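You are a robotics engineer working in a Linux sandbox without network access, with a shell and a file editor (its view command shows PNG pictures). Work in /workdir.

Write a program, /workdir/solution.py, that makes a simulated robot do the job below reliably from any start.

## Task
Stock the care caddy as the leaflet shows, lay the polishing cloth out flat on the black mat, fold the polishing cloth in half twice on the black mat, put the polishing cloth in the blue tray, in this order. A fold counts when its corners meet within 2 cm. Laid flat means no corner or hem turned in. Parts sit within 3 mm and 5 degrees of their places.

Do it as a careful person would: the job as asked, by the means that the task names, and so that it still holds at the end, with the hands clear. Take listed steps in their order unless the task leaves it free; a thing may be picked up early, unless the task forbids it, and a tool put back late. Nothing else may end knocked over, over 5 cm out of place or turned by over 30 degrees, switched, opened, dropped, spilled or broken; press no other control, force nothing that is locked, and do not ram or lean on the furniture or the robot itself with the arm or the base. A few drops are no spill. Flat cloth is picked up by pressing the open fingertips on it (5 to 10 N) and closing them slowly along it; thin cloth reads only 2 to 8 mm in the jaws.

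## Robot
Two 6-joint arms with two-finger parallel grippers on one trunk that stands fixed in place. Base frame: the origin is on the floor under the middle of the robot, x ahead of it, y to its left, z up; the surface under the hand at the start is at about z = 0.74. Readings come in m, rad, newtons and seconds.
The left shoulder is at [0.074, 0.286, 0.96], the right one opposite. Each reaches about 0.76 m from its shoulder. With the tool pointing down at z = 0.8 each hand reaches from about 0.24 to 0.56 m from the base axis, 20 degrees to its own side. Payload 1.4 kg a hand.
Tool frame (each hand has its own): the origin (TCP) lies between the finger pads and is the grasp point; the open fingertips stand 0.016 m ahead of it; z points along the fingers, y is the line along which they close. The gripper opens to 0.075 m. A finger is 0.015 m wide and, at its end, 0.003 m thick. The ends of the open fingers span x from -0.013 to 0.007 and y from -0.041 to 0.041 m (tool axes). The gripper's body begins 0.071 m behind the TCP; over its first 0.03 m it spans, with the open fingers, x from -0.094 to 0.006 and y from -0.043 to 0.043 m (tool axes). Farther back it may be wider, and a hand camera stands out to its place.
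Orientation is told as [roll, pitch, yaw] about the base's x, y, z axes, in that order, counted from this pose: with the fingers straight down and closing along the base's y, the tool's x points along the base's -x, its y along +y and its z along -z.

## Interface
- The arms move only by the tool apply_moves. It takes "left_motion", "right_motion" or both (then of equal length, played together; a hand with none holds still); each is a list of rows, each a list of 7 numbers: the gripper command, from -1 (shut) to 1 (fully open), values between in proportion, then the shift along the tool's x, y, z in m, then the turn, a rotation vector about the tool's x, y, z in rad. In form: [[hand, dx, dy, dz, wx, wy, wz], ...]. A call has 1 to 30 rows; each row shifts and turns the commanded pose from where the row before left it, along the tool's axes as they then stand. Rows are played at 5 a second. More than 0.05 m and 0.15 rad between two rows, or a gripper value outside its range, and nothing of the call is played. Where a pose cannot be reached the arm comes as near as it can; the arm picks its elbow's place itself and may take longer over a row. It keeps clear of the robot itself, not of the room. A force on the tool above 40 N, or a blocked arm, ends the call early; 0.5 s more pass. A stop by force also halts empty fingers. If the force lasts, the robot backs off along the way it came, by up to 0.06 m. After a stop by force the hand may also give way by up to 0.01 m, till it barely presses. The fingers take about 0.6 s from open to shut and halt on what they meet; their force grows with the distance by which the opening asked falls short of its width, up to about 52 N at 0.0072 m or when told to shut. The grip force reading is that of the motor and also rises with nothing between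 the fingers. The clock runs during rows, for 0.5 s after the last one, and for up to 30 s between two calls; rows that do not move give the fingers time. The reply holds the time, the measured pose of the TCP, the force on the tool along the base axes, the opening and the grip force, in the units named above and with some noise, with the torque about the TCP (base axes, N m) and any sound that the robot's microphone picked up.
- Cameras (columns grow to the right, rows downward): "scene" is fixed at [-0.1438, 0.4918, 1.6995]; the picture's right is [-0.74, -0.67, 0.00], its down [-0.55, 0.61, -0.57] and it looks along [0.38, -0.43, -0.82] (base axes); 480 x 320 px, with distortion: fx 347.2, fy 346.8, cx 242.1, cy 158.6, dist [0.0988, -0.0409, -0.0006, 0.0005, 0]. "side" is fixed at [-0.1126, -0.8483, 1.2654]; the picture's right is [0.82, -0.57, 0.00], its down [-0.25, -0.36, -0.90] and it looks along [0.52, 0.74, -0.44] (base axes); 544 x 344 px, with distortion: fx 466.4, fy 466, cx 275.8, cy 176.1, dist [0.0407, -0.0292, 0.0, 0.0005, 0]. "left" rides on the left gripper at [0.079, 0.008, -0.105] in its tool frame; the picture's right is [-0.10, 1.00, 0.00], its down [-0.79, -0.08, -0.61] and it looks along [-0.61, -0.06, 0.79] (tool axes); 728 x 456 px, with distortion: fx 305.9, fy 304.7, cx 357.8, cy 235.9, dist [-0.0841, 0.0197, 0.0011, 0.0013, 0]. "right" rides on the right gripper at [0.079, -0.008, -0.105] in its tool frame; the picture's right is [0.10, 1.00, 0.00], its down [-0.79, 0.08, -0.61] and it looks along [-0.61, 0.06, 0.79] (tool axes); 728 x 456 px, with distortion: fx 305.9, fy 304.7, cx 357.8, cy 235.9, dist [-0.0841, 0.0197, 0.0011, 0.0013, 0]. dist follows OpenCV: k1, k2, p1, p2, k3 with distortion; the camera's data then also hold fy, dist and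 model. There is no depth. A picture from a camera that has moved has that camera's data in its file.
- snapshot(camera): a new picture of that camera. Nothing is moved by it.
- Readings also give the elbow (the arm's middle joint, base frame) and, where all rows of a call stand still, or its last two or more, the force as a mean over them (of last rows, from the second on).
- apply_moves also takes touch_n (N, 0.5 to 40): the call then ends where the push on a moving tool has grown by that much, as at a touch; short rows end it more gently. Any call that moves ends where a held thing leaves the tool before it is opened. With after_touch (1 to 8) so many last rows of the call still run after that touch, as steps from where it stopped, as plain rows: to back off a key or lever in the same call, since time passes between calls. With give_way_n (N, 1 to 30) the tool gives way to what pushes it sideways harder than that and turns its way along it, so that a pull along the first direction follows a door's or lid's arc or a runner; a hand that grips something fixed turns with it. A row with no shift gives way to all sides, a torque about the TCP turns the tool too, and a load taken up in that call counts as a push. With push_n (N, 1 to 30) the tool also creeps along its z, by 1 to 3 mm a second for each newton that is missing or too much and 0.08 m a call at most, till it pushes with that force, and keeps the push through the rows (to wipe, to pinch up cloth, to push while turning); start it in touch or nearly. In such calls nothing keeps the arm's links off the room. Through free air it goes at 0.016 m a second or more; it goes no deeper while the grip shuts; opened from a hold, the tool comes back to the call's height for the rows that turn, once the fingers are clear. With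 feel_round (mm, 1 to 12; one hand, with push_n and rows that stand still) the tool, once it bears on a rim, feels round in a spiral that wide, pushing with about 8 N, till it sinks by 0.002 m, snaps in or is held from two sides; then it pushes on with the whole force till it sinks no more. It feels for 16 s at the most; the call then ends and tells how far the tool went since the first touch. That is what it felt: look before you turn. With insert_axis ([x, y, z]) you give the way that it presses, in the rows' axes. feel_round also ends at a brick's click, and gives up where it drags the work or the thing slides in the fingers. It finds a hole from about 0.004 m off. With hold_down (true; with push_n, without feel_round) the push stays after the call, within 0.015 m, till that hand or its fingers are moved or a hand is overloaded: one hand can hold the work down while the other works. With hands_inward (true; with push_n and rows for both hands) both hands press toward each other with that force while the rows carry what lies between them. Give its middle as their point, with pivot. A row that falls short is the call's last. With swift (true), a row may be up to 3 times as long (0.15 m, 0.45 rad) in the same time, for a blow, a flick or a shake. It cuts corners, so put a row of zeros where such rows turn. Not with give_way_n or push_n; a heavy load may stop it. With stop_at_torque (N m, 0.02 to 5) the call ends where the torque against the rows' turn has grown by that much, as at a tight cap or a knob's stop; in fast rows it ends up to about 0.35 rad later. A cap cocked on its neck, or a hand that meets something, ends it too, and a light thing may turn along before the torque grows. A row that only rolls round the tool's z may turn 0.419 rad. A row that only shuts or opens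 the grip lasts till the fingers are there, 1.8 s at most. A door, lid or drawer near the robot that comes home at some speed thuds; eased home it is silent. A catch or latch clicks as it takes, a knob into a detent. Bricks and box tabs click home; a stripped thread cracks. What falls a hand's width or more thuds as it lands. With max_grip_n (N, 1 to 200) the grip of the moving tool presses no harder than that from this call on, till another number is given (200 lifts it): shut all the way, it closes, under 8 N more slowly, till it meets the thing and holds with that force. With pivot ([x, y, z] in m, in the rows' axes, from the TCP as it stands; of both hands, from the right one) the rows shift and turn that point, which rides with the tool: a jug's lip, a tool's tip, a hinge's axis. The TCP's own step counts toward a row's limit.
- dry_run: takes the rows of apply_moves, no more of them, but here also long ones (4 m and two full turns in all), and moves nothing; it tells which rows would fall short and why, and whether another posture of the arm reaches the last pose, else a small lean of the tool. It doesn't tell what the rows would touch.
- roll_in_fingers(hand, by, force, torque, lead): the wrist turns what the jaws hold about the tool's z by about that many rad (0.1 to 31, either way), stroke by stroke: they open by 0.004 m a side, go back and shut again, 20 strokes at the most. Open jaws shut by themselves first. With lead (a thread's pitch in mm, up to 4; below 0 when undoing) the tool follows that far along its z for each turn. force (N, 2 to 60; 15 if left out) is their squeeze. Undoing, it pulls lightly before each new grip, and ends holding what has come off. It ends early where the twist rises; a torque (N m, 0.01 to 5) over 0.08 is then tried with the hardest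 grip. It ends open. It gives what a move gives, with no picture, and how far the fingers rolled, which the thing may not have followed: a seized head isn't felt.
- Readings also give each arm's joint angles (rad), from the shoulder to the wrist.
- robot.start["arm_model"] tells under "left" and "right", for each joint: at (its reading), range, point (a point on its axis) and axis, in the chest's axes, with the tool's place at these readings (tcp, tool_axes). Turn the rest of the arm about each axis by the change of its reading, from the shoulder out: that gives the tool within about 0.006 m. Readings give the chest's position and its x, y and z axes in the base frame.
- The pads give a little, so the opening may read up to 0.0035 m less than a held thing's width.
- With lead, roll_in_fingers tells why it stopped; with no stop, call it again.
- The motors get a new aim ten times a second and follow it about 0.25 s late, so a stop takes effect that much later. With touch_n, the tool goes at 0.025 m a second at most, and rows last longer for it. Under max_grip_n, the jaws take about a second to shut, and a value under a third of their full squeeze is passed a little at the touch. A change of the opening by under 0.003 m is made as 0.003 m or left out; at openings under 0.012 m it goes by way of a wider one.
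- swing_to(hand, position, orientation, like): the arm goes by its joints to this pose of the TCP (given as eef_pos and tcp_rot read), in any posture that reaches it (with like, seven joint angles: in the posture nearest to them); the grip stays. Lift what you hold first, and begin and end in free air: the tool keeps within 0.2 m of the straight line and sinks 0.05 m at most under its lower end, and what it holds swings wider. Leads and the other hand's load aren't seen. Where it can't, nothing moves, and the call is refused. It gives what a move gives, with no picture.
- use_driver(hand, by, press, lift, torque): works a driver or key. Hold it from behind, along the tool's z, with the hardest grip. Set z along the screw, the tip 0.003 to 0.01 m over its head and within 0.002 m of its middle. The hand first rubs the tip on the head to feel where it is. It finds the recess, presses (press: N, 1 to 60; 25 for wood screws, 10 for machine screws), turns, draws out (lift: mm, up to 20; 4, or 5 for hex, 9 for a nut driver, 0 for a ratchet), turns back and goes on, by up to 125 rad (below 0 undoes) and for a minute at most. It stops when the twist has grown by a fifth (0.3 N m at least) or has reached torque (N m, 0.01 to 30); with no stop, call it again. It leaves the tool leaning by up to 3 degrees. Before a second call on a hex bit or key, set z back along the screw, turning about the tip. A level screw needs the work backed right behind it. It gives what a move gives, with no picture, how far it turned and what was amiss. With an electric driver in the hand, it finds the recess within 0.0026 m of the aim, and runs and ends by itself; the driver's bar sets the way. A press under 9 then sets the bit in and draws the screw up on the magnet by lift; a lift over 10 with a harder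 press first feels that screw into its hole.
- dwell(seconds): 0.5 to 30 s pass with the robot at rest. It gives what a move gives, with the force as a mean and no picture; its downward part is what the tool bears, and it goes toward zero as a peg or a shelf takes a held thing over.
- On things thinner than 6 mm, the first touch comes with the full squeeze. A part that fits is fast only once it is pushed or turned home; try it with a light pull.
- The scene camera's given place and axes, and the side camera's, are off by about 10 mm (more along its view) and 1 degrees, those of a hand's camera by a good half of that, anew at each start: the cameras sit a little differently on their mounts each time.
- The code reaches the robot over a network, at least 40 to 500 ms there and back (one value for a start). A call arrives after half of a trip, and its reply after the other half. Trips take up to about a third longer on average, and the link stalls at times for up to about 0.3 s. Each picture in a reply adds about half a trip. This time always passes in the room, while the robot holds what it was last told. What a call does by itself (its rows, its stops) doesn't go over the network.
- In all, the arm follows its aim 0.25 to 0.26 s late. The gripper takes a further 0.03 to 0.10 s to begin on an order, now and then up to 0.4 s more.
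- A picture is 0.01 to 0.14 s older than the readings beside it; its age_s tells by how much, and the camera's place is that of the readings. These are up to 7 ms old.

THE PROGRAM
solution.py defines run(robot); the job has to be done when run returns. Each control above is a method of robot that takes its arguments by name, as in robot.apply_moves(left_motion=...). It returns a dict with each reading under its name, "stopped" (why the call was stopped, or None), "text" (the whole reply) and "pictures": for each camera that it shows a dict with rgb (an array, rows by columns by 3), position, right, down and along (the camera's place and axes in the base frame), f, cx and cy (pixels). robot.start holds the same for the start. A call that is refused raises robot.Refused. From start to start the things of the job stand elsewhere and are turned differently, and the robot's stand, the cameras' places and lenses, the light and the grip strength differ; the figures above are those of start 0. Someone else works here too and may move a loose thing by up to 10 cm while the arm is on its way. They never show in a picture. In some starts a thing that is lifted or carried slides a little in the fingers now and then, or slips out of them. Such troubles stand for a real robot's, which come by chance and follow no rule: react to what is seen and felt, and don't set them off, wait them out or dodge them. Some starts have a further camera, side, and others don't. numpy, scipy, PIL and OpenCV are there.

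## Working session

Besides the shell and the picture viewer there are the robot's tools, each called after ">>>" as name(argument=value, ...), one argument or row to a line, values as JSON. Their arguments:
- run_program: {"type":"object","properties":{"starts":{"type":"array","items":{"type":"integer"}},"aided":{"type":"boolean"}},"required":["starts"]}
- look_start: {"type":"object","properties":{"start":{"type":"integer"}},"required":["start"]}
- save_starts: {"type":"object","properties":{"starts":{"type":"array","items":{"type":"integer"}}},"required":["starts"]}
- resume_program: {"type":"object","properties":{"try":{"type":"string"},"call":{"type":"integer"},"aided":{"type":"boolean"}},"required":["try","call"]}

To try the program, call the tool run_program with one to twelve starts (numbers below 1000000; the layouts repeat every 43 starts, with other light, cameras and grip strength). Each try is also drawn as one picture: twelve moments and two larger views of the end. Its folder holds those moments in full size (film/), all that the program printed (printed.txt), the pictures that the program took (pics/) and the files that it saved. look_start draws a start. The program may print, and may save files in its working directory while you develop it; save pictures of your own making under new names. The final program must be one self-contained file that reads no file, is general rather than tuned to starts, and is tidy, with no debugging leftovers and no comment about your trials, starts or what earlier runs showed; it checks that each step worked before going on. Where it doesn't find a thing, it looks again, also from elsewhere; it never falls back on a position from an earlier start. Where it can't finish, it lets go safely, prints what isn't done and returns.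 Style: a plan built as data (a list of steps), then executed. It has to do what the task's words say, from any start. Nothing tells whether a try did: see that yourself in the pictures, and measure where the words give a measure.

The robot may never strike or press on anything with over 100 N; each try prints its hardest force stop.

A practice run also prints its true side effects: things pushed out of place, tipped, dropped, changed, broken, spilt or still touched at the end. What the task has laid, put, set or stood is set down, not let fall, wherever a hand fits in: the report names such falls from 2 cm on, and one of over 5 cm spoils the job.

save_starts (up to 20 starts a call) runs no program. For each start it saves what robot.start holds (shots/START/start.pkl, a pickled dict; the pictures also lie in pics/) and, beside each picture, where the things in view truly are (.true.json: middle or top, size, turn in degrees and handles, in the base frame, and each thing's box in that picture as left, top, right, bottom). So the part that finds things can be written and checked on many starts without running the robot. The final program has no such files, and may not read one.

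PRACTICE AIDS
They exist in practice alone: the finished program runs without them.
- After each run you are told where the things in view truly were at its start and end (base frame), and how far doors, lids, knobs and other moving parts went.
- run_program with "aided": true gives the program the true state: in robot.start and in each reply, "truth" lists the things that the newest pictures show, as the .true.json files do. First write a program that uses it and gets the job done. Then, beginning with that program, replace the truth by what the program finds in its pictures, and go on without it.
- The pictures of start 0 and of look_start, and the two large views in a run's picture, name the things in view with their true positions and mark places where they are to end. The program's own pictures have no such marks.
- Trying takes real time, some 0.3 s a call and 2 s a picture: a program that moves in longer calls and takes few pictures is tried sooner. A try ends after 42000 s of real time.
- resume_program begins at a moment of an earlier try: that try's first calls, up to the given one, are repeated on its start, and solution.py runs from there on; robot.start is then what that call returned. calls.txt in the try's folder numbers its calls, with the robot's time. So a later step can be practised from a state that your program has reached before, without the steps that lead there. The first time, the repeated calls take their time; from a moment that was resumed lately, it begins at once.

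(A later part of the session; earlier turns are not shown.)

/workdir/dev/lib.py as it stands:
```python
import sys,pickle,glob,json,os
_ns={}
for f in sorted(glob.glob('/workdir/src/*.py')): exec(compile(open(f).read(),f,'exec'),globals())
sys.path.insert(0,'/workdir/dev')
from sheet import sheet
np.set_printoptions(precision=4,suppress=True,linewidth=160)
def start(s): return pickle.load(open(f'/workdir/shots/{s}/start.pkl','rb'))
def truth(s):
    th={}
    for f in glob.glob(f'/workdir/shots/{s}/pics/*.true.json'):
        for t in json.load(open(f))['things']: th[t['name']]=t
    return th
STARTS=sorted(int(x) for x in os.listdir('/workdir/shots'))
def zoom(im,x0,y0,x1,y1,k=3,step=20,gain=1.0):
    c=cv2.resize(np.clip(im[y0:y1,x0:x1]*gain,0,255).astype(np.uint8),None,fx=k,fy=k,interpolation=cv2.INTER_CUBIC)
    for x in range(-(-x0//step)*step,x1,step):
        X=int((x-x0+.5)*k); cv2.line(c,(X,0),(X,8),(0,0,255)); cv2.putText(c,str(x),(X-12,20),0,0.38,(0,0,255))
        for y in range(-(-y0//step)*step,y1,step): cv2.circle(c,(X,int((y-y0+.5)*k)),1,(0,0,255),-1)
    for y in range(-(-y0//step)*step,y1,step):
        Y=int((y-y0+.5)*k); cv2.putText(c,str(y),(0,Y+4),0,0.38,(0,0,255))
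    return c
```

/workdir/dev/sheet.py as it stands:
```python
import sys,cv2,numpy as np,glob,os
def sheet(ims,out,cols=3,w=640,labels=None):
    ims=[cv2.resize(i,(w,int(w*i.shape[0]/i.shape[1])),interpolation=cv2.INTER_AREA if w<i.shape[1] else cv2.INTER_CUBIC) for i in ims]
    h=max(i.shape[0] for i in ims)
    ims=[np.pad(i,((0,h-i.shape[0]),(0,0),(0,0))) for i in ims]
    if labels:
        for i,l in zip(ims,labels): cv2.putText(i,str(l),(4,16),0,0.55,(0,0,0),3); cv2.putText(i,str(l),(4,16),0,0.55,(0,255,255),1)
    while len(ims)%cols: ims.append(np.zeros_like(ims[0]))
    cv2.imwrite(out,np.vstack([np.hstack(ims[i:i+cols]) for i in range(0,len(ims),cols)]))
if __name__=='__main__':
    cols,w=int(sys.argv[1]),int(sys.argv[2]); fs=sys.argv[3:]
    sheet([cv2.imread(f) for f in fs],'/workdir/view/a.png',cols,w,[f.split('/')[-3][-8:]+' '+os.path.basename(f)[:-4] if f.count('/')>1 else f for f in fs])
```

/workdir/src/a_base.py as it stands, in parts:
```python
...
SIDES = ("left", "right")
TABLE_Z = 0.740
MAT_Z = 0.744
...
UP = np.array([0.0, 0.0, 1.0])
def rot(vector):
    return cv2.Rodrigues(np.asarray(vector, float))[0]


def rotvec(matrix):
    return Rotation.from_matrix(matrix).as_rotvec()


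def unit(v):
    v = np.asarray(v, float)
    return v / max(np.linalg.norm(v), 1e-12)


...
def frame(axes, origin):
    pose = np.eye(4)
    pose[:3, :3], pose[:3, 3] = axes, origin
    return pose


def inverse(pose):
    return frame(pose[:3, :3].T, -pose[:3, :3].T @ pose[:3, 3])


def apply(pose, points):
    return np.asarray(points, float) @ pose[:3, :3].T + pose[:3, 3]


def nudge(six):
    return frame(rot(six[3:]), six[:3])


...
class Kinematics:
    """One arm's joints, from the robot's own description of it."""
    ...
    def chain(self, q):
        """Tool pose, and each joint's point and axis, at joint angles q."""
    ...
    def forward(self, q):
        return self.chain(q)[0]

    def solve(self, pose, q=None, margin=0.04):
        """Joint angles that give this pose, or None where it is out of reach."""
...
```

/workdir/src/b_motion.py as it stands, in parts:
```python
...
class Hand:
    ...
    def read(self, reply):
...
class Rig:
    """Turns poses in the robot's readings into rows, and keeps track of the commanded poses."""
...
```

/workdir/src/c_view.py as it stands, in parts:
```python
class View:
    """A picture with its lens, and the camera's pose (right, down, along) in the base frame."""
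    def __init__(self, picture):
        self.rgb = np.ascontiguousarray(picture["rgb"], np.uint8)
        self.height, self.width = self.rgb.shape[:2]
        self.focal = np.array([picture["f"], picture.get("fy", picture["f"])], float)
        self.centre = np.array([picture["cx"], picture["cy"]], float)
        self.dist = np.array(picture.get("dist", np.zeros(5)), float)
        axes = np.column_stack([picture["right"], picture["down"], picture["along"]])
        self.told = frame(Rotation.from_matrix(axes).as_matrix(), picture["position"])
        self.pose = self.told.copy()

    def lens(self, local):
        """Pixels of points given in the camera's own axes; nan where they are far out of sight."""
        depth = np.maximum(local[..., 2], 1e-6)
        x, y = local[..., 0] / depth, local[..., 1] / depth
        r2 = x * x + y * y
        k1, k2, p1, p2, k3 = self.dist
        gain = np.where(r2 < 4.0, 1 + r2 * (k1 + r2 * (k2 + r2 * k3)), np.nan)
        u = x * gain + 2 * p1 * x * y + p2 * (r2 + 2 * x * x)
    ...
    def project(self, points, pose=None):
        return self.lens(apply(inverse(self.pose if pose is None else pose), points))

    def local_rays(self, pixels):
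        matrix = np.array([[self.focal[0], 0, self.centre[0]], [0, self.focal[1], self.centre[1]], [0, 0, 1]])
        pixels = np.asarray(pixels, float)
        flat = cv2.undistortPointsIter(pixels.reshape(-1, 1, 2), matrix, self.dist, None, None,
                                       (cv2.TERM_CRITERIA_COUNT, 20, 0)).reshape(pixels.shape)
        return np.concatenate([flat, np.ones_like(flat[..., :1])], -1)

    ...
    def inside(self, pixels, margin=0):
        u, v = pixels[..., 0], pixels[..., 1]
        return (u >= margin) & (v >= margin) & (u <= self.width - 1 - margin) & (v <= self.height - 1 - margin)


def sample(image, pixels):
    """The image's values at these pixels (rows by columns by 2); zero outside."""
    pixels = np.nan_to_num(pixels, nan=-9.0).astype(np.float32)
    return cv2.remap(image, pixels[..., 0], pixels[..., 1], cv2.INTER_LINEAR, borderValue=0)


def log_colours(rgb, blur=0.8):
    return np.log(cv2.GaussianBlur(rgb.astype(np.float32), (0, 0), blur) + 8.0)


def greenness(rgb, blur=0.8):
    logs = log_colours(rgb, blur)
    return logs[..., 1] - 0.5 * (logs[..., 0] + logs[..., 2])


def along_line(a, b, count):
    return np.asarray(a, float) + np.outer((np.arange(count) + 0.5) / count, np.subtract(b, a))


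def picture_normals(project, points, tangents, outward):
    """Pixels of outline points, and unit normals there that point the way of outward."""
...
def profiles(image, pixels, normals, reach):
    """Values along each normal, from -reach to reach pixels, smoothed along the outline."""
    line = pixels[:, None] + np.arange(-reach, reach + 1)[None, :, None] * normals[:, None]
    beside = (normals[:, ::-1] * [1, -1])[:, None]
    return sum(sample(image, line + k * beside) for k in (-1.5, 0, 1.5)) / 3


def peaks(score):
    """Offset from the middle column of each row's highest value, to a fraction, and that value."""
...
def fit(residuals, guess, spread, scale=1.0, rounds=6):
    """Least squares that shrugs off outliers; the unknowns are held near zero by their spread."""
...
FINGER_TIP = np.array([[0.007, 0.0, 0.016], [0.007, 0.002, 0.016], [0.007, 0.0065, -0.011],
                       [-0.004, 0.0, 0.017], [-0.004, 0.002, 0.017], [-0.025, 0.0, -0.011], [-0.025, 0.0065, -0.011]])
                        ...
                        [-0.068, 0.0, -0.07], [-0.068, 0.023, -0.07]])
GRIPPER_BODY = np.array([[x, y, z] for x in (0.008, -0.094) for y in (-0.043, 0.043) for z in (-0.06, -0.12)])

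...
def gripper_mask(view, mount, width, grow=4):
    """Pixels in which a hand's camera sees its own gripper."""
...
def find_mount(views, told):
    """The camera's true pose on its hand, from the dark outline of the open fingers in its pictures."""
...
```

View /workdir/view/a.png

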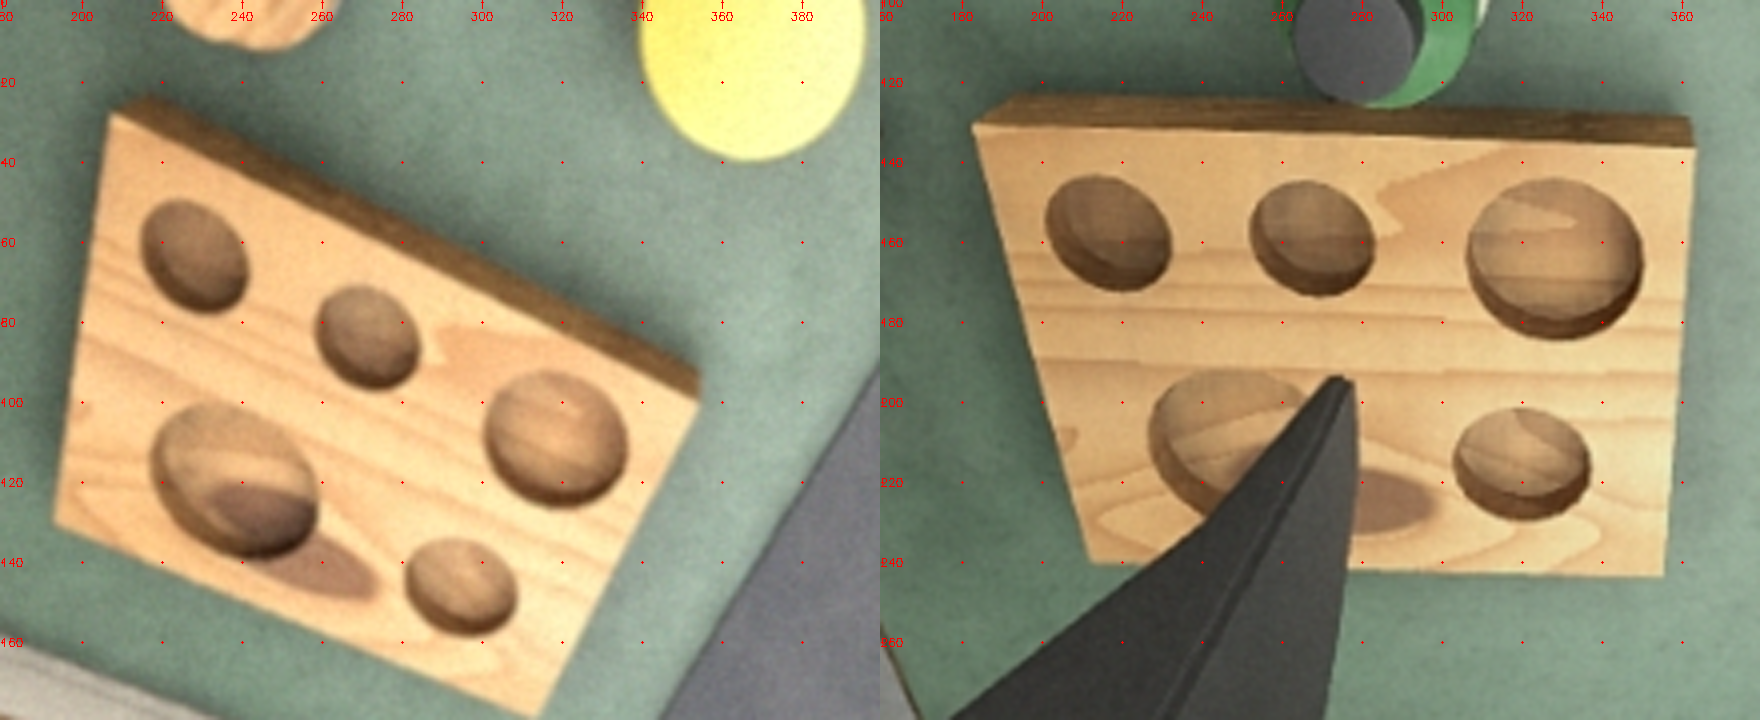

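```bash
cd /workdir; python3 - <<'E'
import sys; sys.path.insert(0,'/workdir/dev')
from lib import *
d=pickle.load(open('runs/005_start0/log.pkl','rb'))['log']
R=[e for e in d if e['side']=='right']
outs=[]
for v,px in ((View(R[4]['pic']),[(207,27.5),(354.3,100),(313,179.5),(192.3,130)]),(View(start(7)['pictures']['right']),[(182.5,130.3),(363.5,136.3),(355.3,243.5),(212,240)])):
    P=np.array([[-.068,-.088],[-.068,.088],[.068,.088],[.068,-.088]])
    H=cv2.getPerspectiveTransform(P.astype('f4'),v.local_rays(np.array(px,float))[:,:2].astype('f4'))
    pr=lambda p: v.lens(np.c_[p[:,:2],np.ones(len(p))]@H.T*np.sign(H[2,2]))
    L=log_colours(v.rgb,0.6)[...,0]
    for c,r in (((.03,.045),.02),((.03,-.03),.028),((-.037,.053),.024),((-.04,-.008),.017),((-.04,-.058),.017)):
        x=np.array([*c,r]); a=np.linspace(0,6.283,60,endpoint=False); u=np.c_[np.cos(a),np.sin(a),0*a]
        for reach in (8,5,3,2):
            pts=np.r_[x[:2],0]+x[2]*u
            pix,n=picture_normals(pr,pts,np.cross(u,UP),u)
            o,s=peaks(np.gradient(profiles(np.exp(L),pix,n,reach),axis=1)); seen=pix+o[:,None]*n
            x=fit(lambda x:np.sum((pr(np.r_[x[:2],0]+x[2]*u)-seen)*n,1)[s>3],x,[9]*3,0.5)
        print(x*1000)
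    print()
E
```

```text
[27.9163 45.5754 19.2859]
[ 25.7584 -33.1019  27.5712]
[-35.7598  54.5686  22.4547]
[-39.7936  -7.2291  15.6022]
[-39.8525 -59.1761  15.6537]

[28.459  44.9091 19.875 ]
[ 26.5805 -31.5498  29.8143]
[-35.5528  53.877   22.912 ]
[-39.4957  -8.0807  15.875 ]
[-39.449 -60.012  15.889]
```

```bash
cd /workdir; cat > dev/t_cal.py <<'E'
from lib import *
MAT_HALF=np.array([0.185,0.19]); CADDY_HALF=np.array([0.068,0.088]); CADDY_Z=0.766
HOLES={'bottle':(0.028,0.045,0.020),'jar':(0.026,-0.032,0.028),'buffer':(-0.036,0.054,0.023),'light':(-0.040,-0.008,0.016),'dark':(-0.040,-0.060,0.016)}
def rect(half,z,n,eye=None,zlow=None):
    P,T,O=[],[],[]
    c=np.array([[1,1],[-1,1],[-1,-1],[1,-1]])*half
    for a,b in zip(c,np.roll(c,-1,0)):
        t=unit(np.r_[b-a,0]); o=np.cross(t,UP)
        zz=zlow if (eye is not None and (eye[:2]-a)@o[:2]>0) else z
        P.append(along_line(np.r_[a,zz],np.r_[b,zz],n)); T+=[t]*n; O+=[o]*n
    return np.vstack(P),np.array(T),np.array(O)
def caddy_outline():
    P,T,O=[[x] for x in rect(CADDY_HALF,CADDY_Z,20)]
    a=np.linspace(0,6.283,20,endpoint=False); u=np.c_[np.cos(a),np.sin(a),0*a]
    for x,y,r in HOLES.values(): P.append([x,y,CADDY_Z]+r*u); T.append(np.cross(u,UP)); O.append(-u)
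    return np.vstack(P),np.vstack(T),np.vstack(O)
def measure(v,mask,pose,mat,cad,reach):
    res=[]
    G=greenness(v.rgb); Lg=log_colours(v.rgb)
    pr=lambda p:v.project(p,pose)
    for name in ('mat','cad'):
        if name=='mat': P,T,O=rect(MAT_HALF,MAT_Z,50,pose[:3,3]-np.r_[mat[:2],0],TABLE_Z); P=P+np.r_[mat[:2],0]
        else:
            if reach>8: continue
            P,T,O=caddy_outline(); P=P+np.r_[cad[:2],0]
        pix,n=picture_normals(pr,P,T,O); ok=v.inside(pix,4); P,pix,n=P[ok],pix[ok],n[ok]
        if len(P)==0: continue
        free=profiles((~mask).astype('f4'),pix,n,reach)>0.99
        if name=='mat':
            g=profiles(G,pix,n,reach); l=profiles(Lg[...,1],pix,n,reach)
            sc=np.gradient(ndimage.gaussian_filter1d(g,1.5 if reach>4 else 0.5,axis=1),axis=1)
            o,s=peaks(sc*ndimage.minimum_filter1d(free,7 if reach>4 else 3,axis=1)); good=s>(0.02 if reach>4 else 0.03)
        else:
            l=profiles(np.exp(Lg[...,0]),pix,n,reach)
            o,s=peaks(-np.gradient(l,axis=1)*ndimage.minimum_filter1d(free,3,axis=1)); good=s>5
            good&=np.linalg.norm(P-pose[:3,3],axis=1)<0.5
        res.append((P[good],(pix+o[:,None]*n)[good],n[good]))
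    return [np.vstack(x) for x in zip(*res)]
if __name__=='__main__':
  ALL={}
  for s in (0,1,5):
    D=pickle.load(open(f'runs/005_start{s}/log.pkl','rb')); d=D['log']; th=truth(s)
    mat=np.array(th['black mat']['top']); cad=np.array(th['care caddy']['centre'])
    ims=[]
    for side in SIDES:
        L=[e for e in d[:19] if e['side']==side]; vs=[View(e['pic']) for e in L]
        told=inverse(L[0]['pose'])@vs[0].told; M=find_mount(vs,told); K=Kinematics(D['start'],side)
        recs=[]
        for e,v in zip(L,vs):
            mask=gripper_mask(v,M,0.075); base=v.told@inverse(told)   # tool as read
            x=np.zeros(6) if not recs else recs[0]['x']*1
            for reach in (25,15,8,4,3):
                P,seen,n=measure(v,mask,base@nudge(x)@M,mat,cad,reach)
                f=lambda x:np.sum((v.project(P,base@nudge(x)@M)-seen)*n,1)
                x=fit(f,x,[.01]*3+[.05]*3,scale=max(.7,reach/5))
            r=f(x); inl=abs(r)<1.5
            print(s,side,(x[:3]*1000).round(1),np.degrees(x[3:]).round(2),len(r),inl.sum(),r[inl].std().round(2))
            recs.append(dict(x=x,q=K.solve(base,e['q'],0),P=P[inl],seen=seen[inl],n=n[inl],v=v,base=base,M=M,K=K))
            im=v.rgb[...,::-1].copy()
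            for p,i in zip(seen,inl): cv2.circle(im,tuple(np.round(p).astype(int)),2,(0,0,255) if i else (255,0,0),-1)
            ims.append(im)
        ALL[s,side]=recs
    if s==5: sheet(ims[:16],'view/a.png',4,400)
  pickle.dump({k:[{a:b for a,b in r.items() if a not in 'vK'} for r in v] for k,v in ALL.items()},open('dev/cal.pkl','wb'))
E
python3 dev/t_cal.py
```

```text
0 left [ 0.3  2.6 -3.5] [-1.29  0.63 -1.67] 54 54 0.1
0 left [ 0.8  4.6 -2.7] [-1.81  0.51 -1.89] 82 82 0.08
0 left [ 3.3  1.7 -2.5] [-1.36  1.04 -1.88] 76 76 0.17
0 left [-0.6 -3.2 -0.9] [-2.68 -0.81 -2.31] 46 46 0.14
0 left [ 2.2  2.5 -2.6] [-1.63  0.65 -1.56] 79 79 0.16
0 left [ 3.7 -1.4 -4.6] [-1.01  1.19 -1.88] 103 103 0.11
0 left [0.1 3.1 0.5] [-1.22  0.47 -1.6 ] 89 89 0.1
0 left [-1.  -1.  -4.3] [-2.77  0.51 -2.14] 84 84 0.36
0 left [ 1.8  2.2 -3.9] [-1.    1.02 -1.68] 115 115 0.09
0 left [-1.8 -0.6 -1.9] [-0.97  1.1  -1.58] 53 53 0.09
0 right [-1.3 -0.8 -2. ] [ 0.05  4.03 -1.97] 172 168 0.35
0 right [ 2.3 -9.6 -2.9] [ 0.39  3.84 -1.56] 197 195 0.46
0 right [ 1.8 -5.5 -1. ] [-1.3   4.18 -2.03] 157 154 0.34
0 right [-2.8 -9.6 -0.1] [ 2.9   2.85 -1.48] 146 146 0.3
0 right [ 3.3 -6.4  1.2] [ 0.29  4.33 -1.97] 209 204 0.35
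0 right [ 1.5 -2.7 -1.3] [-2.42  3.33 -2.14] 190 183 0.47
0 right [-0.1 -6.1 -5.8] [-0.53  3.45 -1.87] 139 136 0.44
0 right [ 0.2 -9.8 -1.7] [ 1.11  3.86 -1.5 ] 119 115 0.31
0 right [-0.8 -2.3 -1.9] [-1.52  3.44 -1.9 ] 224 215 0.3
1 left [ 2.1  2.  -5. ] [ 1.83 -2.4  -1.17] 94 94 0.14
1 left [ 3.8 -2.5 -3.8] [ 1.6  -2.49 -1.3 ] 70 70 0.1
1 left [ 0.9 -5.3 -3.3] [ 0.57 -2.73 -1.18] 77 77 0.15
1 left [ 3.  -0.7 -3.6] [ 2.53 -1.21 -1.4 ] 74 74 0.13
1 left [ 3.8 -4.3 -7.8] [ 1.49 -2.39 -1.  ] 101 101 0.12
1 left [-4.8 -3.  -2.9] [ 0.02 -1.05 -0.64] 65 65 0.11
1 left [ 0.6 -1.1 -0.9] [ 1.   -2.78 -1.05] 42 42 0.29
1 left [ 3.9 -9.6 -4.7] [ 0.96 -2.27 -2.07] 47 47 0.2
1 left [ 2.7  0.4 -5. ] [ 0.75 -2.73 -1.11] 100 100 0.11
1 left [-14.3   0.2 -11.6] [ 1.64 -5.55 -1.09] 53 53 0.15
1 right [-1.2 -3.8 -1.1] [1.19 0.04 1.43] 153 153 0.35
1 right [ 0.7 -2.4 -3. ] [1.81 0.09 1.63] 137 133 0.32
1 right [ 2.3 -0.6 -1.7] [1.64 0.5  1.29] 130 129 0.38
1 right [-2.5 -1.9 -3.5] [ 1.54 -0.55  1.72] 87 87 0.43
1 right [ 3.6 -1.7 -3. ] [ 1.63 -0.12  1.4 ] 118 118 0.25
1 right [ 0.5  0.6 -3. ] [1.12 1.37 1.37] 132 126 0.35
1 right [-1.6  0.9 -5.3] [2.16 0.97 1.67] 88 88 0.34
1 right [-0.8 -1.3 -2. ] [ 1.79 -0.01  1.73] 145 141 0.34
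1 right [-0.1 -1.1 -3. ] [1.41 0.88 1.42] 149 149 0.35
5 left [-2.9  5.9 -4. ] [-1.16 -2.08  0.87] 67 67 0.13
5 left [-0.6  1.8 -3. ] [-1.74 -2.56  0.43] 117 117 0.11
5 left [-1.6  0.3 -3.8] [-2.45 -1.3   0.59] 124 124 0.1
5 left [-2.8 -0.2 -2.3] [-0.16 -2.92  0.59] 30 30 0.12
5 left [ 0.1  1.  -4.9] [-1.41 -2.62  0.77] 101 101 0.12
5 left [ 0.7  0.7 -4.4] [-2.57 -0.64  0.54] 114 114 0.14
5 left [-1.3  3.8 -0.1] [-2.32 -2.21  0.73] 90 90 0.17
5 left [-1.4  0.2 -2.1] [-1.28 -2.66  0.42] 41 41 0.22
5 left [ 1.1  4.2 -3.7] [-1.99 -1.65  0.66] 115 115 0.12
5 left [-3.2  2.7 -1.5] [-1.13 -2.21  0.87] 57 57 0.1
5 right [ 0.5 -1.1 -2.2] [-0.36 -3.4  -3.6 ] 178 174 0.33
5 right [-1.2  3.2 -2.9] [-0.05 -3.38 -3.26] 216 212 0.26
5 right [-3.9  3.9 -3.4] [ 1.58 -3.15 -3.43] 67 67 0.15
5 right [ 2.7  1.7 -3. ] [-2.07 -2.61 -3.4 ] 208 205 0.37
5 right [ 0.8  2.4 -6.4] [-0.11 -3.58 -3.45] 140 136 0.37
5 right [-6.8 -1.4 -0.9] [ 1.67 -2.05 -3.56] 111 111 0.26
5 right [-3.8  1.3  1.2] [ 1.21 -3.7  -3.64] 218 215 0.3
5 right [-0.3  1.5 -2.7] [-0.65 -3.54 -3.11] 79 79 0.28
5 right [-1.6  0.1 -3.1] [ 1.39 -3.22 -3.47] 240 235 0.34
```

View /workdir/view/a.png

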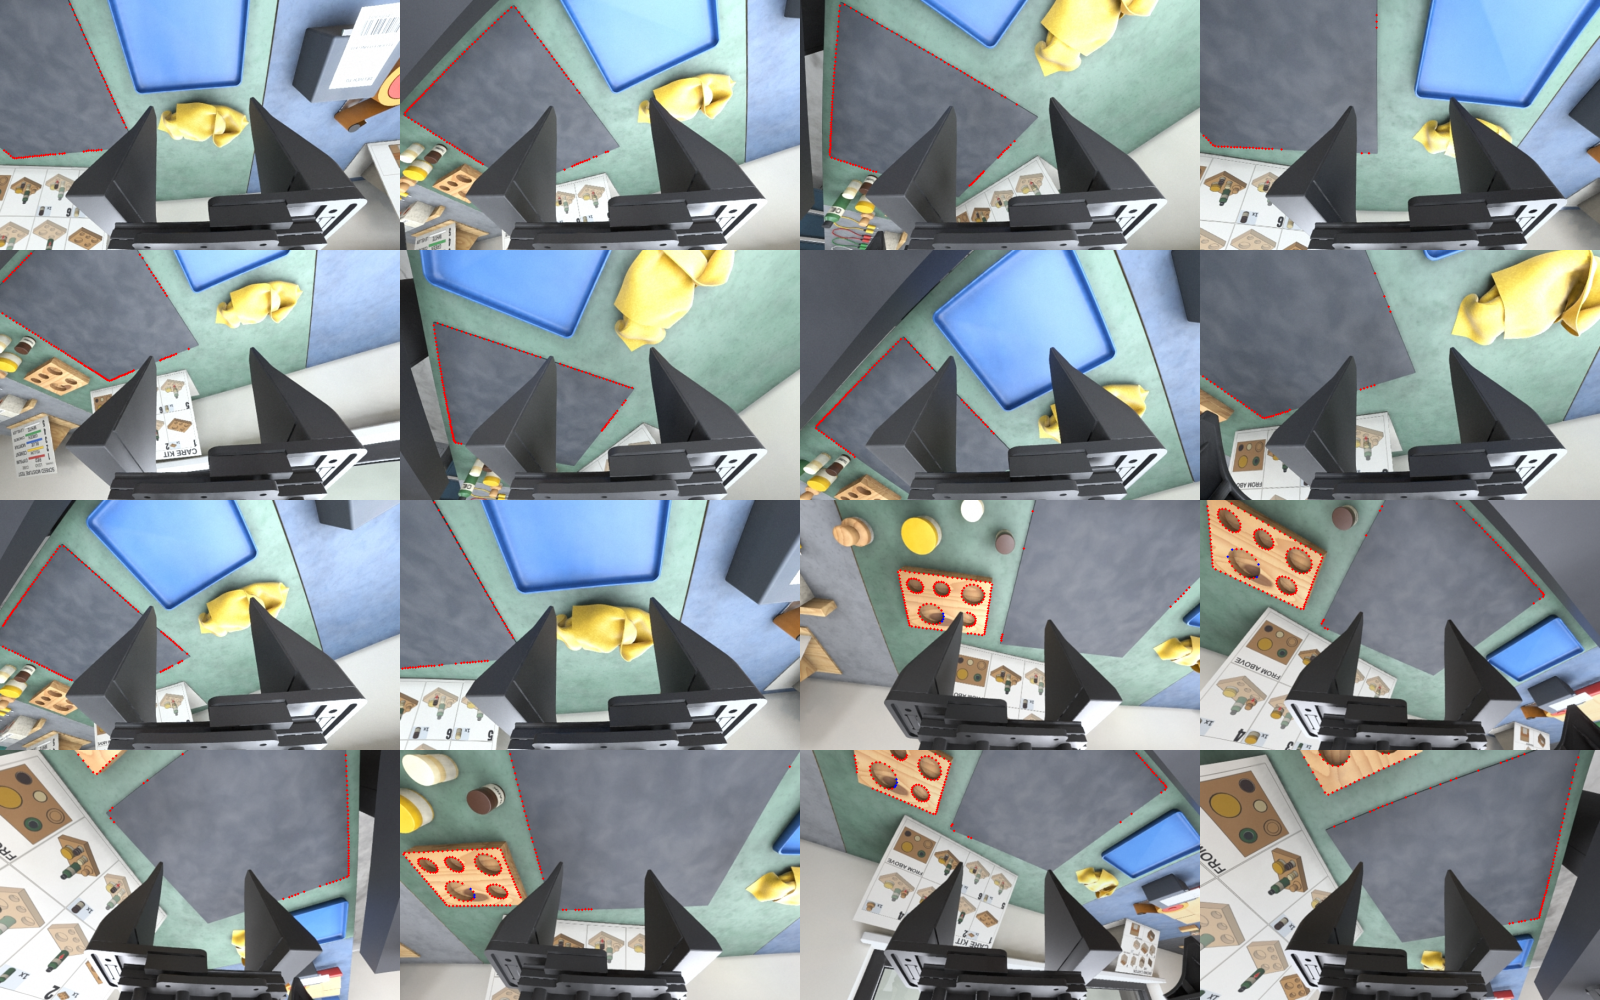

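```bash
cd /workdir; sed -i 's/good=s>(0.02 if reach>4 else 0.03)/good=s>(0.01 if reach>4 else 0.015)/' dev/t_cal.py; python3 dev/t_cal.py >/dev/null; cat > dev/t_cal2.py <<'E'
from lib import *
A=pickle.load(open('dev/cal.pkl','rb'))
for (s,side),recs in A.items():
    st=start(s); K=Kinematics(st,side); v=View(st['pictures'][side]); M=recs[0]['M']
    recs=recs[:9]
    def lever(q):
        T,p,a=K.chain(q)
        tq=np.zeros(6)
        masses=[(1,(p[1]+p[2])/2,1.2),(2,(p[2]+p[3])/2,1.0),(3,p[4],0.4),(5,(p[5]+T[:3,3])/2,0.9)]
        for j in range(6):
            for k,c,m in masses:
                if k>=j: tq[j]+=a[j]@np.cross(c-p[j],[0,0,-9.81*m])
        return tq
    LV=[lever(r['q']) for r in recs]
    def tool(x,i):
        r=recs[i]; q=r['q']+x[:6]+x[6:12]*LV[i]
        return K.forward(q)@inverse(K.forward(r['q']))@r['base']
    def mount(x):
        tip=frame(np.eye(3),[.007,0,.016])
        return tip@nudge(x[12:18])@inverse(tip)@M
    def res(x):
        return np.concatenate([np.sum((v.project(r['P'],tool(x,i)@mount(x))-r['seen'])*r['n'],1) for i,r in enumerate(recs)])
    for name,sp in (('offs',[.05]*6+[1e-9]*6+[1e-9]*6),('offs+mount',[.05]*6+[1e-9]*6+[.0005]*3+[.01]*3),('all',[.05]*6+[.002]*6+[.0005]*3+[.01]*3)):
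        x=fit(res,np.zeros(18),sp,scale=3.0)
        e=np.array([ (lambda d:np.r_[d[:3,3]*1000,np.degrees(rotvec(d[:3,:3]))])(inverse(tool(x,i)@mount(x)@inverse(M))@r['base']@nudge(r['x'])) for i,r in enumerate(recs)])
        print(s,side,name,'px',res(x).std().round(2),'off',np.degrees(x[:6]).round(1),'flex',(x[6:12]*1e3).round(1),(x[12:15]*1e3).round(1),np.degrees(x[15:]).round(1),'err',np.sqrt((e**2).mean(0)).round(1))
E
python3 dev/t_cal2.py
```

```text
0 left offs px 1.37 off [ 0.1  1.8 -3.4  3.   1.8  1.9] flex [ 0. -0. -0.  0.  0.  0.] [-0.  0. -0.] [-0. -0. -0.] err [3.2 2.3 3.6 0.3 0.8 0.2]
0 left offs+mount px 1.08 off [ 0.   1.3 -2.4  2.5  1.4  1.2] flex [ 0. -0.  0.  0.  0. -0.] [-1.4  0.4 -0.1] [-0.4 -0.3 -0.5] err [2.2 1.7 2.5 0.3 0.4 0.2]
0 left all px 1.03 off [ 0.   1.9 -2.3  2.7  1.5  1.3] flex [ 0.  -0.8 -1.5  3.2  0.6 -0. ] [-1.   0.4 -0.2] [-0.3 -0.5 -0.5] err [2.5 1.9 2.3 0.4 0.4 0.2]
0 right offs px 2.96 off [-0.6  3.  -4.5  5.4  0.6 -2.1] flex [ 0. -0.  0.  0.  0. -0.] [-0. -0.  0.] [0. 0. 0.] err [2.4 2.7 6.  0.3 0.5 0.4]
0 right offs+mount px 2.32 off [-1.   2.4 -3.9  5.3 -0.3 -3.6] flex [ 0. -0.  0.  0.  0. -0.] [-4.1 -1.1  0.4] [0.8 0.6 1.1] err [1.7 2.4 5.7 0.3 0.8 0.4]
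0 right all px 2.08 off [-0.8  4.4 -4.6  5.2  0.  -3.6] flex [ 0.  -3.5  2.6  6.7  1.7 -0. ] [-2.5 -1.1 -0.3] [ 0.5 -0.5  1.1] err [1.6 2.4 3.3 0.3 0.5 0.3]
1 left offs px 1.63 off [-0.8 -2.   1.3 -1.2 -2.   0.5] flex [ 0.  0. -0. -0.  0. -0.] [-0.  0. -0.] [ 0. -0. -0.] err [2.  2.6 3.1 0.3 0.6 0.2]
1 left offs+mount px 1.11 off [-0.2 -1.2  1.  -1.  -1.1  0.2] flex [ 0.  0.  0.  0. -0. -0.] [ 1.3  0.7 -0.2] [ 0.8 -1.2 -0.8] err [0.9 2.3 3.7 0.5 0.3 0.2]
1 left all px 0.9 off [-0.2 -3.   1.6 -1.3 -1.2  0.5] flex [ 0.   2.4  0.5  3.9  0.1 -0. ] [0.2 0.5 0.2] [ 0.6 -0.7 -0.6] err [0.6 2.3 2.7 0.3 0.2 0.2]
1 right offs px 1.0 off [ 0.5  0.5 -1.5  1.5  1.8  2.1] flex [0. 0. 0. 0. 0. 0.] [-0. -0. -0.] [ 0. -0.  0.] err [1.6 1.3 2.4 0.2 0.5 0.2]
1 right offs+mount px 0.84 off [ 0.5  0.5 -1.4  1.6  1.7  1.7] flex [ 0. -0.  0.  0.  0.  0.] [-0.7 -0.3  0.1] [ 0.  -0.3  0.4] err [1.5 0.9 2.  0.3 0.4 0.2]
1 right all px 0.74 off [ 0.4  0.  -1.3  1.2  1.7  1.6] flex [0.  0.3 1.9 4.6 0.6 0.1] [-1.  -0.2  0.1] [ 0.  -0.3  0.4] err [1.1 0.8 1.3 0.2 0.3 0.2]
5 left offs px 1.16 off [ 0.3 -0.6 -0.4 -0.7  1.3 -0.5] flex [ 0.  0. -0. -0.  0. -0.] [-0. -0. -0.] [ 0. -0.  0.] err [3.6 2.6 1.4 0.3 0.7 0.2]
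5 left offs+mount px 0.81 off [ 0.8 -0.1 -0.5 -0.7  2.1 -0.5] flex [ 0.  0. -0. -0. -0.  0.] [ 0.5  0.4 -0.1] [ 0.8 -0.6 -0.5] err [3.5 2.8 1.7 0.5 0.5 0.2]
5 left all px 0.72 off [ 0.8 -1.3  0.2 -0.9  2.  -0.5] flex [ 0.   1.4 -0.5  1.8  0.  -0. ] [ 0.1  0.4 -0. ] [ 0.6 -0.4 -0.5] err [2.6 2.3 1.2 0.3 0.4 0.2]
5 right offs px 1.79 off [ 0.5 -1.7  1.  -2.1 -0.3 -2.9] flex [ 0.  0.  0.  0. -0.  0.] [ 0. -0. -0.] [ 0. -0.  0.] err [4.  2.8 2.1 0.4 0.8 0.2]
5 right offs+mount px 1.55 off [ 0.6 -1.3  0.8 -2.  -0.5 -3.4] flex [ 0.  0.  0.  0. -0.  0.] [ 2.1 -0.6 -0.9] [ 0.2 -0.4  0.5] err [2.7 3.  1.9 0.5 0.6 0.2]
5 right all px 1.06 off [ 0.4 -4.7  2.1 -3.  -0.7 -3.4] flex [ 0.   4.2  2.9  4.  -0.2  0.1] [ 0.1 -0.4  0.3] [0.5 0.1 0.3] err [1.  1.8 1.3 0.2 0.3 0.2]
```

```bash
cd /workdir; cat > src/d_landmarks.py <<'E'


MAT_HALF = np.array([0.185, 0.19])
CADDY_HALF = np.array([0.068, 0.088])
CADDY_Z = 0.766
# The leaflet's plan: each part's hole as (x, y, radius) from the caddy's middle, x away from the robot.
HOLES = {"floor oil bottle": (0.028, 0.045, 0.020), "beeswax jar": (0.028, -0.032, 0.028),
         "felt buffer": (-0.036, 0.054, 0.023), "light stain pot": (-0.040, -0.008, 0.016),
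         "dark stain pot": (-0.040, -0.060, 0.016)}


def circle(count):
    angles = np.linspace(0, 2 * math.pi, count, endpoint=False)
    return np.column_stack([np.cos(angles), np.sin(angles), np.zeros(count)])


def rectangle(half, z, count):
    """Points round a level rectangle, with tangents and outward directions."""
    corners = np.column_stack([np.array([[1, 1], [-1, 1], [-1, -1], [1, -1]]) * half, np.full(4, z)])
    sides = list(zip(corners, np.roll(corners, -1, axis=0)))
    tangents = np.repeat([unit(b - a) for a, b in sides], count, axis=0)
    return np.vstack([along_line(a, b, count) for a, b in sides]), tangents, np.cross(tangents, UP)


def level_frame(place):
    return frame(rot([0, 0, place[2]]), [place[0], place[1], 0])


def level_grid(place, half, step, z):
    """A grid on a level plane round a place (x, y, turn); rows run along its x."""
    x, y = np.meshgrid(*[np.arange(-round(h / step), round(h / step) + 1) * step for h in half], indexing="ij")
    return apply(level_frame(place), np.stack([x, y, np.full_like(x, z)], -1))


def woodiness(rgb):
    logs = log_colours(rgb, 1.0)
    return logs[..., 0] - 0.5 * (logs[..., 1] + logs[..., 2])


class Mat:
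    """The black mat: dull inside, green all round."""

    half, z = MAT_HALF, MAT_Z

    def __init__(self, place):
        self.place = np.array(place, float)

    def outline(self, eye):
        points, tangents, outward = rectangle(self.half, self.z, 45)
        points[np.sum((eye - points) * outward, axis=1) > 0, 2] = TABLE_Z
        return points, tangents, outward

    @staticmethod
    def surround(view):
        return greenness(view.rgb)

    def edges(self, view, pixels, normals, reach):
        green = profiles(view.cached(greenness), pixels, normals, reach)
        rise = np.gradient(ndimage.gaussian_filter1d(green, 1.5 if reach > 4 else 0.6, axis=1), axis=1)
        tinted = np.abs(profiles(view.cached(yellowness), pixels, normals, reach)) > 0.45
        return rise * ~ndimage.maximum_filter1d(tinted, 7, axis=1) / (0.01 if reach > 4 else 0.014)


class Caddy:
    """The wooden caddy: its top face is redder than its holes, its sides and the table."""

    half, z = CADDY_HALF, CADDY_Z

    def __init__(self, place):
        self.place = np.array(place, float)
        self.empty = set(HOLES)

    def outline(self, eye):
        pieces = [rectangle(self.half, self.z, 20)]
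        ring = circle(20)
        for name in sorted(self.empty):
            x, y, radius = HOLES[name]
            pieces.append(([x, y, self.z] + radius * ring, np.cross(ring, UP), -ring))
        return [np.vstack(column) for column in zip(*pieces)]

    def edges(self, view, pixels, normals, reach):
        red = profiles(view.cached(red_root), pixels, normals, reach)
        return -np.gradient(ndimage.gaussian_filter1d(red, 1.0 if reach > 4 else 0.3, axis=1), axis=1) / 0.16


def yellowness(rgb):
    logs = log_colours(rgb)
    return 0.5 * (logs[..., 0] + logs[..., 1]) - logs[..., 2]


def red_root(rgb):
    return np.sqrt(cv2.GaussianBlur(rgb[..., 0].astype(np.float32), (0, 0), 0.7))


def match_rectangle(view, image, half, z, centre, window, turns, cap, gap):
    """Best place of a rectangle outside of which the image is higher; returns its score and (x, y, turn)."""
    step = gap / 2
    hx, hy = np.round(half / step).astype(int)
    known = (~view.hidden).astype(np.float32)
    best = (0.0, None)
    for turn in turns:
        grid = level_grid([*centre, turn], half + window + gap, step, z)
        pixels = view.project(grid)
        values, seen = sample(image, pixels), sample(known, pixels) > 0.99
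        total = 0.0
        for axis, (reach, length) in enumerate([(hx, hy), (hy, hx)]):
            rise = (np.roll(values, -2, axis) - np.roll(values, 2, axis)) * np.roll(seen, 2, axis) * np.roll(seen, -2, axis)
            rise = ndimage.uniform_filter1d(np.clip(rise / cap, -1, 1), 2 * length + 1, axis=1 - axis, mode="constant")
            rise = ndimage.uniform_filter1d(rise, 3, axis=axis)
            total = total + np.roll(rise, -reach, axis) - np.roll(rise, reach, axis)
        inner = (slice(hx + 2, -hx - 2), slice(hy + 2, -hy - 2))
        at = np.unravel_index(np.argmax(total[inner]), total[inner].shape)
        if total[inner][at] > best[0]:
            best = (float(total[inner][at]), np.r_[grid[inner][at][:2], turn])
    return best


def sight(view, landmark, place, reaches, spread):
    """Shifts the hand (tool axes) till the landmark's outline lies on the picture's edges.

    Returns the shift, what the picture tells about it (an information matrix) and the share of points that fit."""
    level = level_frame(place)
    free = (~view.hidden).astype(np.float32)
    six = np.zeros(6)
    for reach in reaches:
        camera = view.tool @ nudge(six) @ view.mount
        points, tangents, outward = landmark.outline(apply(inverse(level), camera[:3, 3]))
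        pixels, normals = picture_normals(lambda p: view.project(apply(level, p), camera), points, tangents, outward)
        keep = view.inside(pixels, 3) & (sample(free, pixels[None])[0] > 0.99)
        if keep.sum() < 15:
            return None
        points, pixels, normals = apply(level, points[keep]), pixels[keep], normals[keep]
        clear = ndimage.minimum_filter1d(profiles(free, pixels, normals, reach) > 0.99, 5, axis=1)
        offset, strength = peaks(landmark.edges(view, pixels, normals, reach) * clear)
        strong = strength > 1
        if strong.sum() < 15:
            return None
        points, normals, seen = points[strong], normals[strong], (pixels + offset[:, None] * normals)[strong]

        def misses(x):
            return np.sum((view.project(points, view.tool @ nudge(x) @ view.mount) - seen) * normals, axis=1)

        six = fit(misses, six, spread, scale=max(0.6, reach / 5), rounds=3)
    now = misses(six)
    good = np.abs(now) < 1.2
    jacobian = np.array([misses(six + 1e-6 * e) - now for e in np.eye(6)]).T[good] * 1e6
    return six, jacobian.T @ jacobian, good.sum() / keep.sum()
E
python3 - <<'E'
import re
p='/workdir/src/c_view.py'; s=open(p).read()
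s=s.replace("""        self.pose = self.told.copy()
""","""        self.pose = self.told.copy()
        self.hidden = np.zeros((self.height, self.width), bool)
        self.images = {}

    def cached(self, convert):
        if convert not in self.images:
            self.images[convert] = convert(self.rgb)
        return self.images[convert]
""")
s=s.replace("for y in (-0.043, 0.043) for z in (-0.06, -0.12)])","for y in (-0.043, 0.043) for z in (-0.062, -0.11)])")
open(p,'w').write(s)
p='/workdir/src/d_landmarks.py'; s=open(p).read()
s=s.replace('''    @staticmethod
    def surround(view):
        return greenness(view.rgb)

''','')
open(p,'w').write(s)
E
cat > src/e_calibration.py <<'E'


class ArmModel:
    """Where a hand and its camera truly are: joint offsets, sag and the camera's seat, learnt from pictures."""

    SPREAD = np.array([0.02, 0.04, 0.05, 0.05, 0.04, 0.05, 0.0015, 0.0015, 0.002] + [0.0005] * 3 + [0.01] * 3)
    USUAL_SAG = np.array([0.001, 0.0015, 0.004])
    PLAY = np.array([0.0015] * 3 + [0.004] * 3)

    def __init__(self, hand, first_view):
        self.hand, self.arm = hand, hand.arm
        self.told_mount = inverse(self.arm.tool) @ first_view.told
        self.finger_mount = find_mount([first_view], self.told_mount)
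        self.errors = np.zeros(len(self.SPREAD))

    def loads(self, q):
        """Weight's torque on the shoulder, the elbow and the wrist."""
        tool, points, axes = self.arm.chain(q)
        masses = [(1.2, (points[1] + points[2]) / 2), (1.0, (points[2] + points[3]) / 2),
                  (0.4, points[4]), (0.9, (points[5] + tool[:3, 3]) / 2)]
        return np.array([sum(axes[j] @ np.cross(at - points[j], [0, 0, -9.81 * mass]) for mass, at in masses[j - 1:])
                         for j in (1, 2, 3)])

    def bend(self, loads, errors):
        return errors[:6] + np.r_[0, (self.USUAL_SAG + errors[6:9]) * loads, 0, 0]

    def mount(self, errors=None):
        tips = frame(np.eye(3), FINGER_TIP[0])
        return tips @ nudge((self.errors if errors is None else errors)[9:]) @ inverse(tips) @ self.finger_mount

    def true_pose(self, read, q):
        return self.arm.forward(q + self.bend(self.loads(q), self.errors)) @ inverse(self.arm.forward(q)) @ read

    def now(self):
        return self.true_pose(self.hand.pose, self.hand.q)

    def reading_for(self, pose, q=None):
        """The pose to command so that the hand truly stands at this one, or None where it is out of reach."""
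        q = self.arm.solve(pose, self.hand.q if q is None else q, margin=0.0)
        if q is None:
            return None
        q = q - self.bend(self.loads(q), self.errors)
        inside = np.all(q > self.arm.range[:, 0] + 0.03) and np.all(q < self.arm.range[:, 1] - 0.03)
        return self.arm.forward(q) if inside else None

    def settle(self, view):
        """Gives a picture of this hand's camera its best known pose."""
        view.tool = self.true_pose(view.read, view.q)
        view.mount = self.mount()
        view.pose = view.tool @ view.mount
        view.hidden = gripper_mask(view, self.finger_mount, view.opening)

    def adopt(self, view):
        view.side, view.q, view.opening = self.hand.side, self.hand.q.copy(), self.hand.width
        view.read = view.told @ inverse(self.told_mount)
        self.settle(view)
        return view


class Calibration:
    """Both arms' errors and the landmarks' places, fitted to all sightings so far."""

    def __init__(self, rig):
        start = rig.robot.start["pictures"]
        self.arms = {side: ArmModel(rig.hands[side], View(start[side])) for side in SIDES}
        self.sightings = []

    def note(self, view, landmark, six, information, place):
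        """Keeps where the camera stood towards a landmark; the joints' play limits how much that counts."""
        model = self.arms[view.side]
        limited = information - information @ np.linalg.solve(np.diag(model.PLAY ** -2) + information, information)
        values, vectors = np.linalg.eigh(limited)
        self.sightings.append(dict(
            side=view.side, landmark=landmark, q=view.q, loads=model.loads(view.q),
            rest=inverse(model.arm.forward(view.q)) @ view.read, mount=view.mount,
            camera=inverse(level_frame(place)) @ view.tool @ nudge(six) @ view.mount,
            weight=(vectors * np.sqrt(np.maximum(values, 0))).T))

    def refit(self):
        landmarks = list({id(s["landmark"]): s["landmark"] for s in self.sightings}.values())
        size = len(ArmModel.SPREAD)
        first = {side: i * size for i, side in enumerate(SIDES)}
        places = np.array([landmark.place for landmark in landmarks])
        known = {}

        def misses(x):
            rows = []
            for i, s in enumerate(self.sightings):
                model, errors = self.arms[s["side"]], x[first[s["side"]]:][:size]
                n = landmarks.index(s["landmark"])
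                place = places[n] + x[2 * size + 3 * n:][:3]
                key = (i, errors.tobytes(), place.tobytes())
                if key not in known:
                    camera = model.arm.forward(s["q"] + model.bend(s["loads"], errors)) @ s["rest"] @ model.mount(errors)
                    miss = s["mount"] @ inverse(level_frame(place) @ s["camera"]) @ camera @ inverse(s["mount"])
                    known[key] = s["weight"] @ np.r_[miss[:3, 3], cv2.Rodrigues(miss[:3, :3])[0].ravel()]
                rows.append(known[key])
            return np.concatenate(rows) / 2

        guess = np.r_[self.arms["left"].errors, self.arms["right"].errors, np.zeros(places.size)]
        spread = np.r_[ArmModel.SPREAD, ArmModel.SPREAD, np.full(places.size, 0.1)]
        x = fit(lambda x: 4 * misses(x), guess, spread * 1.0, scale=2.0, rounds=3)
        for side in SIDES:
            self.arms[side].errors = x[first[side]:][:size]
        for landmark, place in zip(landmarks, places + x[2 * size:].reshape(-1, 3)):
            landmark.place = place
        return misses(x) * 2
E
cat > dev/t_sur.py <<'E'
from lib import *
import time,types
bad=0
for s in STARTS:
    st=start(s); th=truth(s); mat=np.array(th['black mat']['top'][:2]); cad=np.array(th['care caddy']['centre'][:2])
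    rig=Rig(types.SimpleNamespace(start=st)); cal=Calibration(rig); o=[]
    for side in SIDES:
        v=cal.arms[side].adopt(View(st['pictures'][side])); t=time.time()
        sc,pl=match_rectangle(v,v.cached(greenness),MAT_HALF,MAT_Z,(0.42,0),0.25,np.radians(np.arange(-12,13,3)),0.12,0.016)
        r=sight(v,Mat(pl),pl,(25,14,8,4,3),[.02]*3+[.05]*3)
        o.append(f"{side[0]} {sc:.2f} {((pl[:2]-mat)*1000).round()} {np.degrees(pl[2]):.0f} {r[2] if r else 0:.2f}")
        if side=='right':
            sc,pl=match_rectangle(v,-v.cached(woodiness),CADDY_HALF,CADDY_Z,(0.48,-0.33),0.25,np.radians(np.arange(-30,31,5)),0.25,0.012)
            r=sight(v,Caddy(pl),pl,(10,6,4,3),[.02]*3+[.05]*3)
            o.append(f"cad {sc:.2f} {((pl[:2]-cad)*1000).round()} {np.degrees(pl[2]):.0f} {r[2] if r else 0:.2f} t{time.time()-t:.1f}")
    if s<30: print(s,' | '.join(o))
E
python3 dev/t_sur.py
```

```text
0 l 1.93 [-13. -14.] 0 0.98 | r 1.81 [22. 20.] -3 0.98 | cad 3.47 [-3. 13.] 0 0.91 t0.1
1 l 1.70 [-9. 36.] 0 1.00 | r 1.37 [-9. 21.] 3 0.94 | cad 1.49 [-97.  -3.] 0 0.18 t0.1
2 l 1.76 [-5. -2.] 0 0.97 | r 1.57 [-15.  -6.] -3 0.99 | cad 3.45 [-22.  -8.] -5 0.91 t0.1
3 l 1.56 [-14.  25.] -3 0.97 | r 1.55 [-17.  -6.] 0 0.99 | cad 2.72 [-25.  -5.] 0 0.92 t0.1
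4 l 1.78 [-29.   2.] 0 0.99 | r 1.86 [-22. -11.] 3 0.99 | cad 3.28 [-6.  2.] 5 0.88 t0.1
5 l 1.64 [-34.  17.] 3 0.98 | r 1.44 [-25.  -5.] -3 0.99 | cad 3.35 [-39.  -7.] 0 0.62 t0.1
6 l 2.32 [ 14. -26.] 3 0.97 | r 1.01 [-15. -34.] 0 0.98 | cad 2.05 [-39. -29.] 5 0.93 t0.1
7 l 1.86 [ -5. -14.] 0 0.99 | r 1.26 [-30. -11.] 3 0.99 | cad 3.40 [-9. -5.] 0 0.96 t0.1
8 l 2.20 [-13.  -3.] -3 0.97 | r 2.51 [-9. -2.] 0 0.99 | cad 2.03 [-27.  18.] 5 0.88 t0.1
9 l 2.44 [-1. -1.] 3 0.97 | r 2.74 [3. 1.] -3 0.99 | cad 2.80 [-27.   4.] -5 0.96 t0.1
10 l 2.97 [ -9. -16.] 0 0.99 | r 1.55 [ 12. -83.] -3 0.79 | cad 2.37 [-25. -47.] 0 0.96 t0.1
11 l 2.47 [1. 8.] 0 0.99 | r 1.06 [-2.  9.] -3 0.88 | cad 1.81 [-18.  -9.] 5 0.96 t0.1
12 l 3.14 [  4. -31.] -3 0.99 | r 2.45 [-19.  -6.] -3 0.99 | cad 2.42 [-35.  11.] 0 0.95 t0.1
13 l 1.45 [-19.   4.] 0 0.98 | r 1.34 [-24. -41.] 3 0.96 | cad 1.66 [-35.  -8.] -5 0.90 t0.1
14 l 2.76 [  1. -24.] 0 0.98 | r 2.44 [ 9. 16.] 0 0.97 | cad 2.88 [-21.   8.] -5 0.98 t0.1
15 l 1.33 [-17.  26.] 0 0.99 | r 2.82 [-5. 13.] 6 0.99 | cad 2.43 [ 7. 18.] 5 0.98 t0.1
16 l 2.59 [ -7. -12.] 0 0.99 | r 1.43 [-39. -20.] 0 0.99 | cad 3.41 [-35. -15.] 0 0.95 t0.1
17 l 1.56 [-28.  41.] 3 0.99 | r 1.41 [-37.  -2.] 0 0.99 | cad 3.50 [-27.   5.] 0 0.91 t0.1
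18 l 1.31 [-16.  34.] 3 0.98 | r 1.36 [-7. -4.] 0 0.99 | cad 1.90 [-29.  -3.] 0 0.68 t0.1
19 l 2.36 [5. 4.] 0 0.98 | r 1.18 [-19. -68.] 0 0.78 | cad 1.83 [-33. -21.] 0 0.85 t0.1
20 l 2.45 [ 1. -2.] 0 0.97 | r 2.16 [-7. -8.] -6 0.99 | cad 3.26 [-35.   5.] 0 0.89 t0.1
21 l 2.40 [-5.  2.] 6 0.99 | r 1.28 [-29. -14.] 3 1.00 | cad 3.24 [-23.  -9.] 0 0.94 t0.1
22 l 1.85 [-37.  -8.] 0 0.98 | r 1.83 [-26. -11.] -3 0.99 | cad 3.24 [-39.  -1.] 0 0.89 t0.1
23 l 2.17 [ -6. -12.] 3 0.99 | r 2.14 [29.  2.] -3 0.99 | cad 3.00 [-8. -6.] -5 0.95 t0.1
24 l 2.56 [2. 3.] 3 0.99 | r 2.45 [-31.  12.] 0 0.99 | cad 2.94 [-29.  15.] 0 0.94 t0.1
25 l 1.51 [-9. 38.] 0 0.99 | r 2.44 [-5. -4.] -3 1.00 | cad 2.75 [-30.   4.] -5 0.98 t0.1
26 l 2.23 [-9. 10.] 0 0.97 | r 2.18 [-9. 10.] 0 0.99 | cad 2.77 [-25.  13.] 0 0.93 t0.1
27 l 2.58 [  7. -14.] 0 0.98 | r 2.62 [-3.  4.] 3 0.99 | cad 2.51 [-7. 13.] 0 0.97 t0.1
28 l 2.00 [ -6. -10.] 3 0.98 | r 1.85 [11.  2.] 0 0.98 | cad 3.32 [-3.  1.] 0 0.95 t0.1
29 l 2.81 [ 17. -22.] 0 0.99 | r 1.93 [9. 2.] 0 0.99 | cad 3.22 [-5.  7.] 0 0.95 t0.1
```

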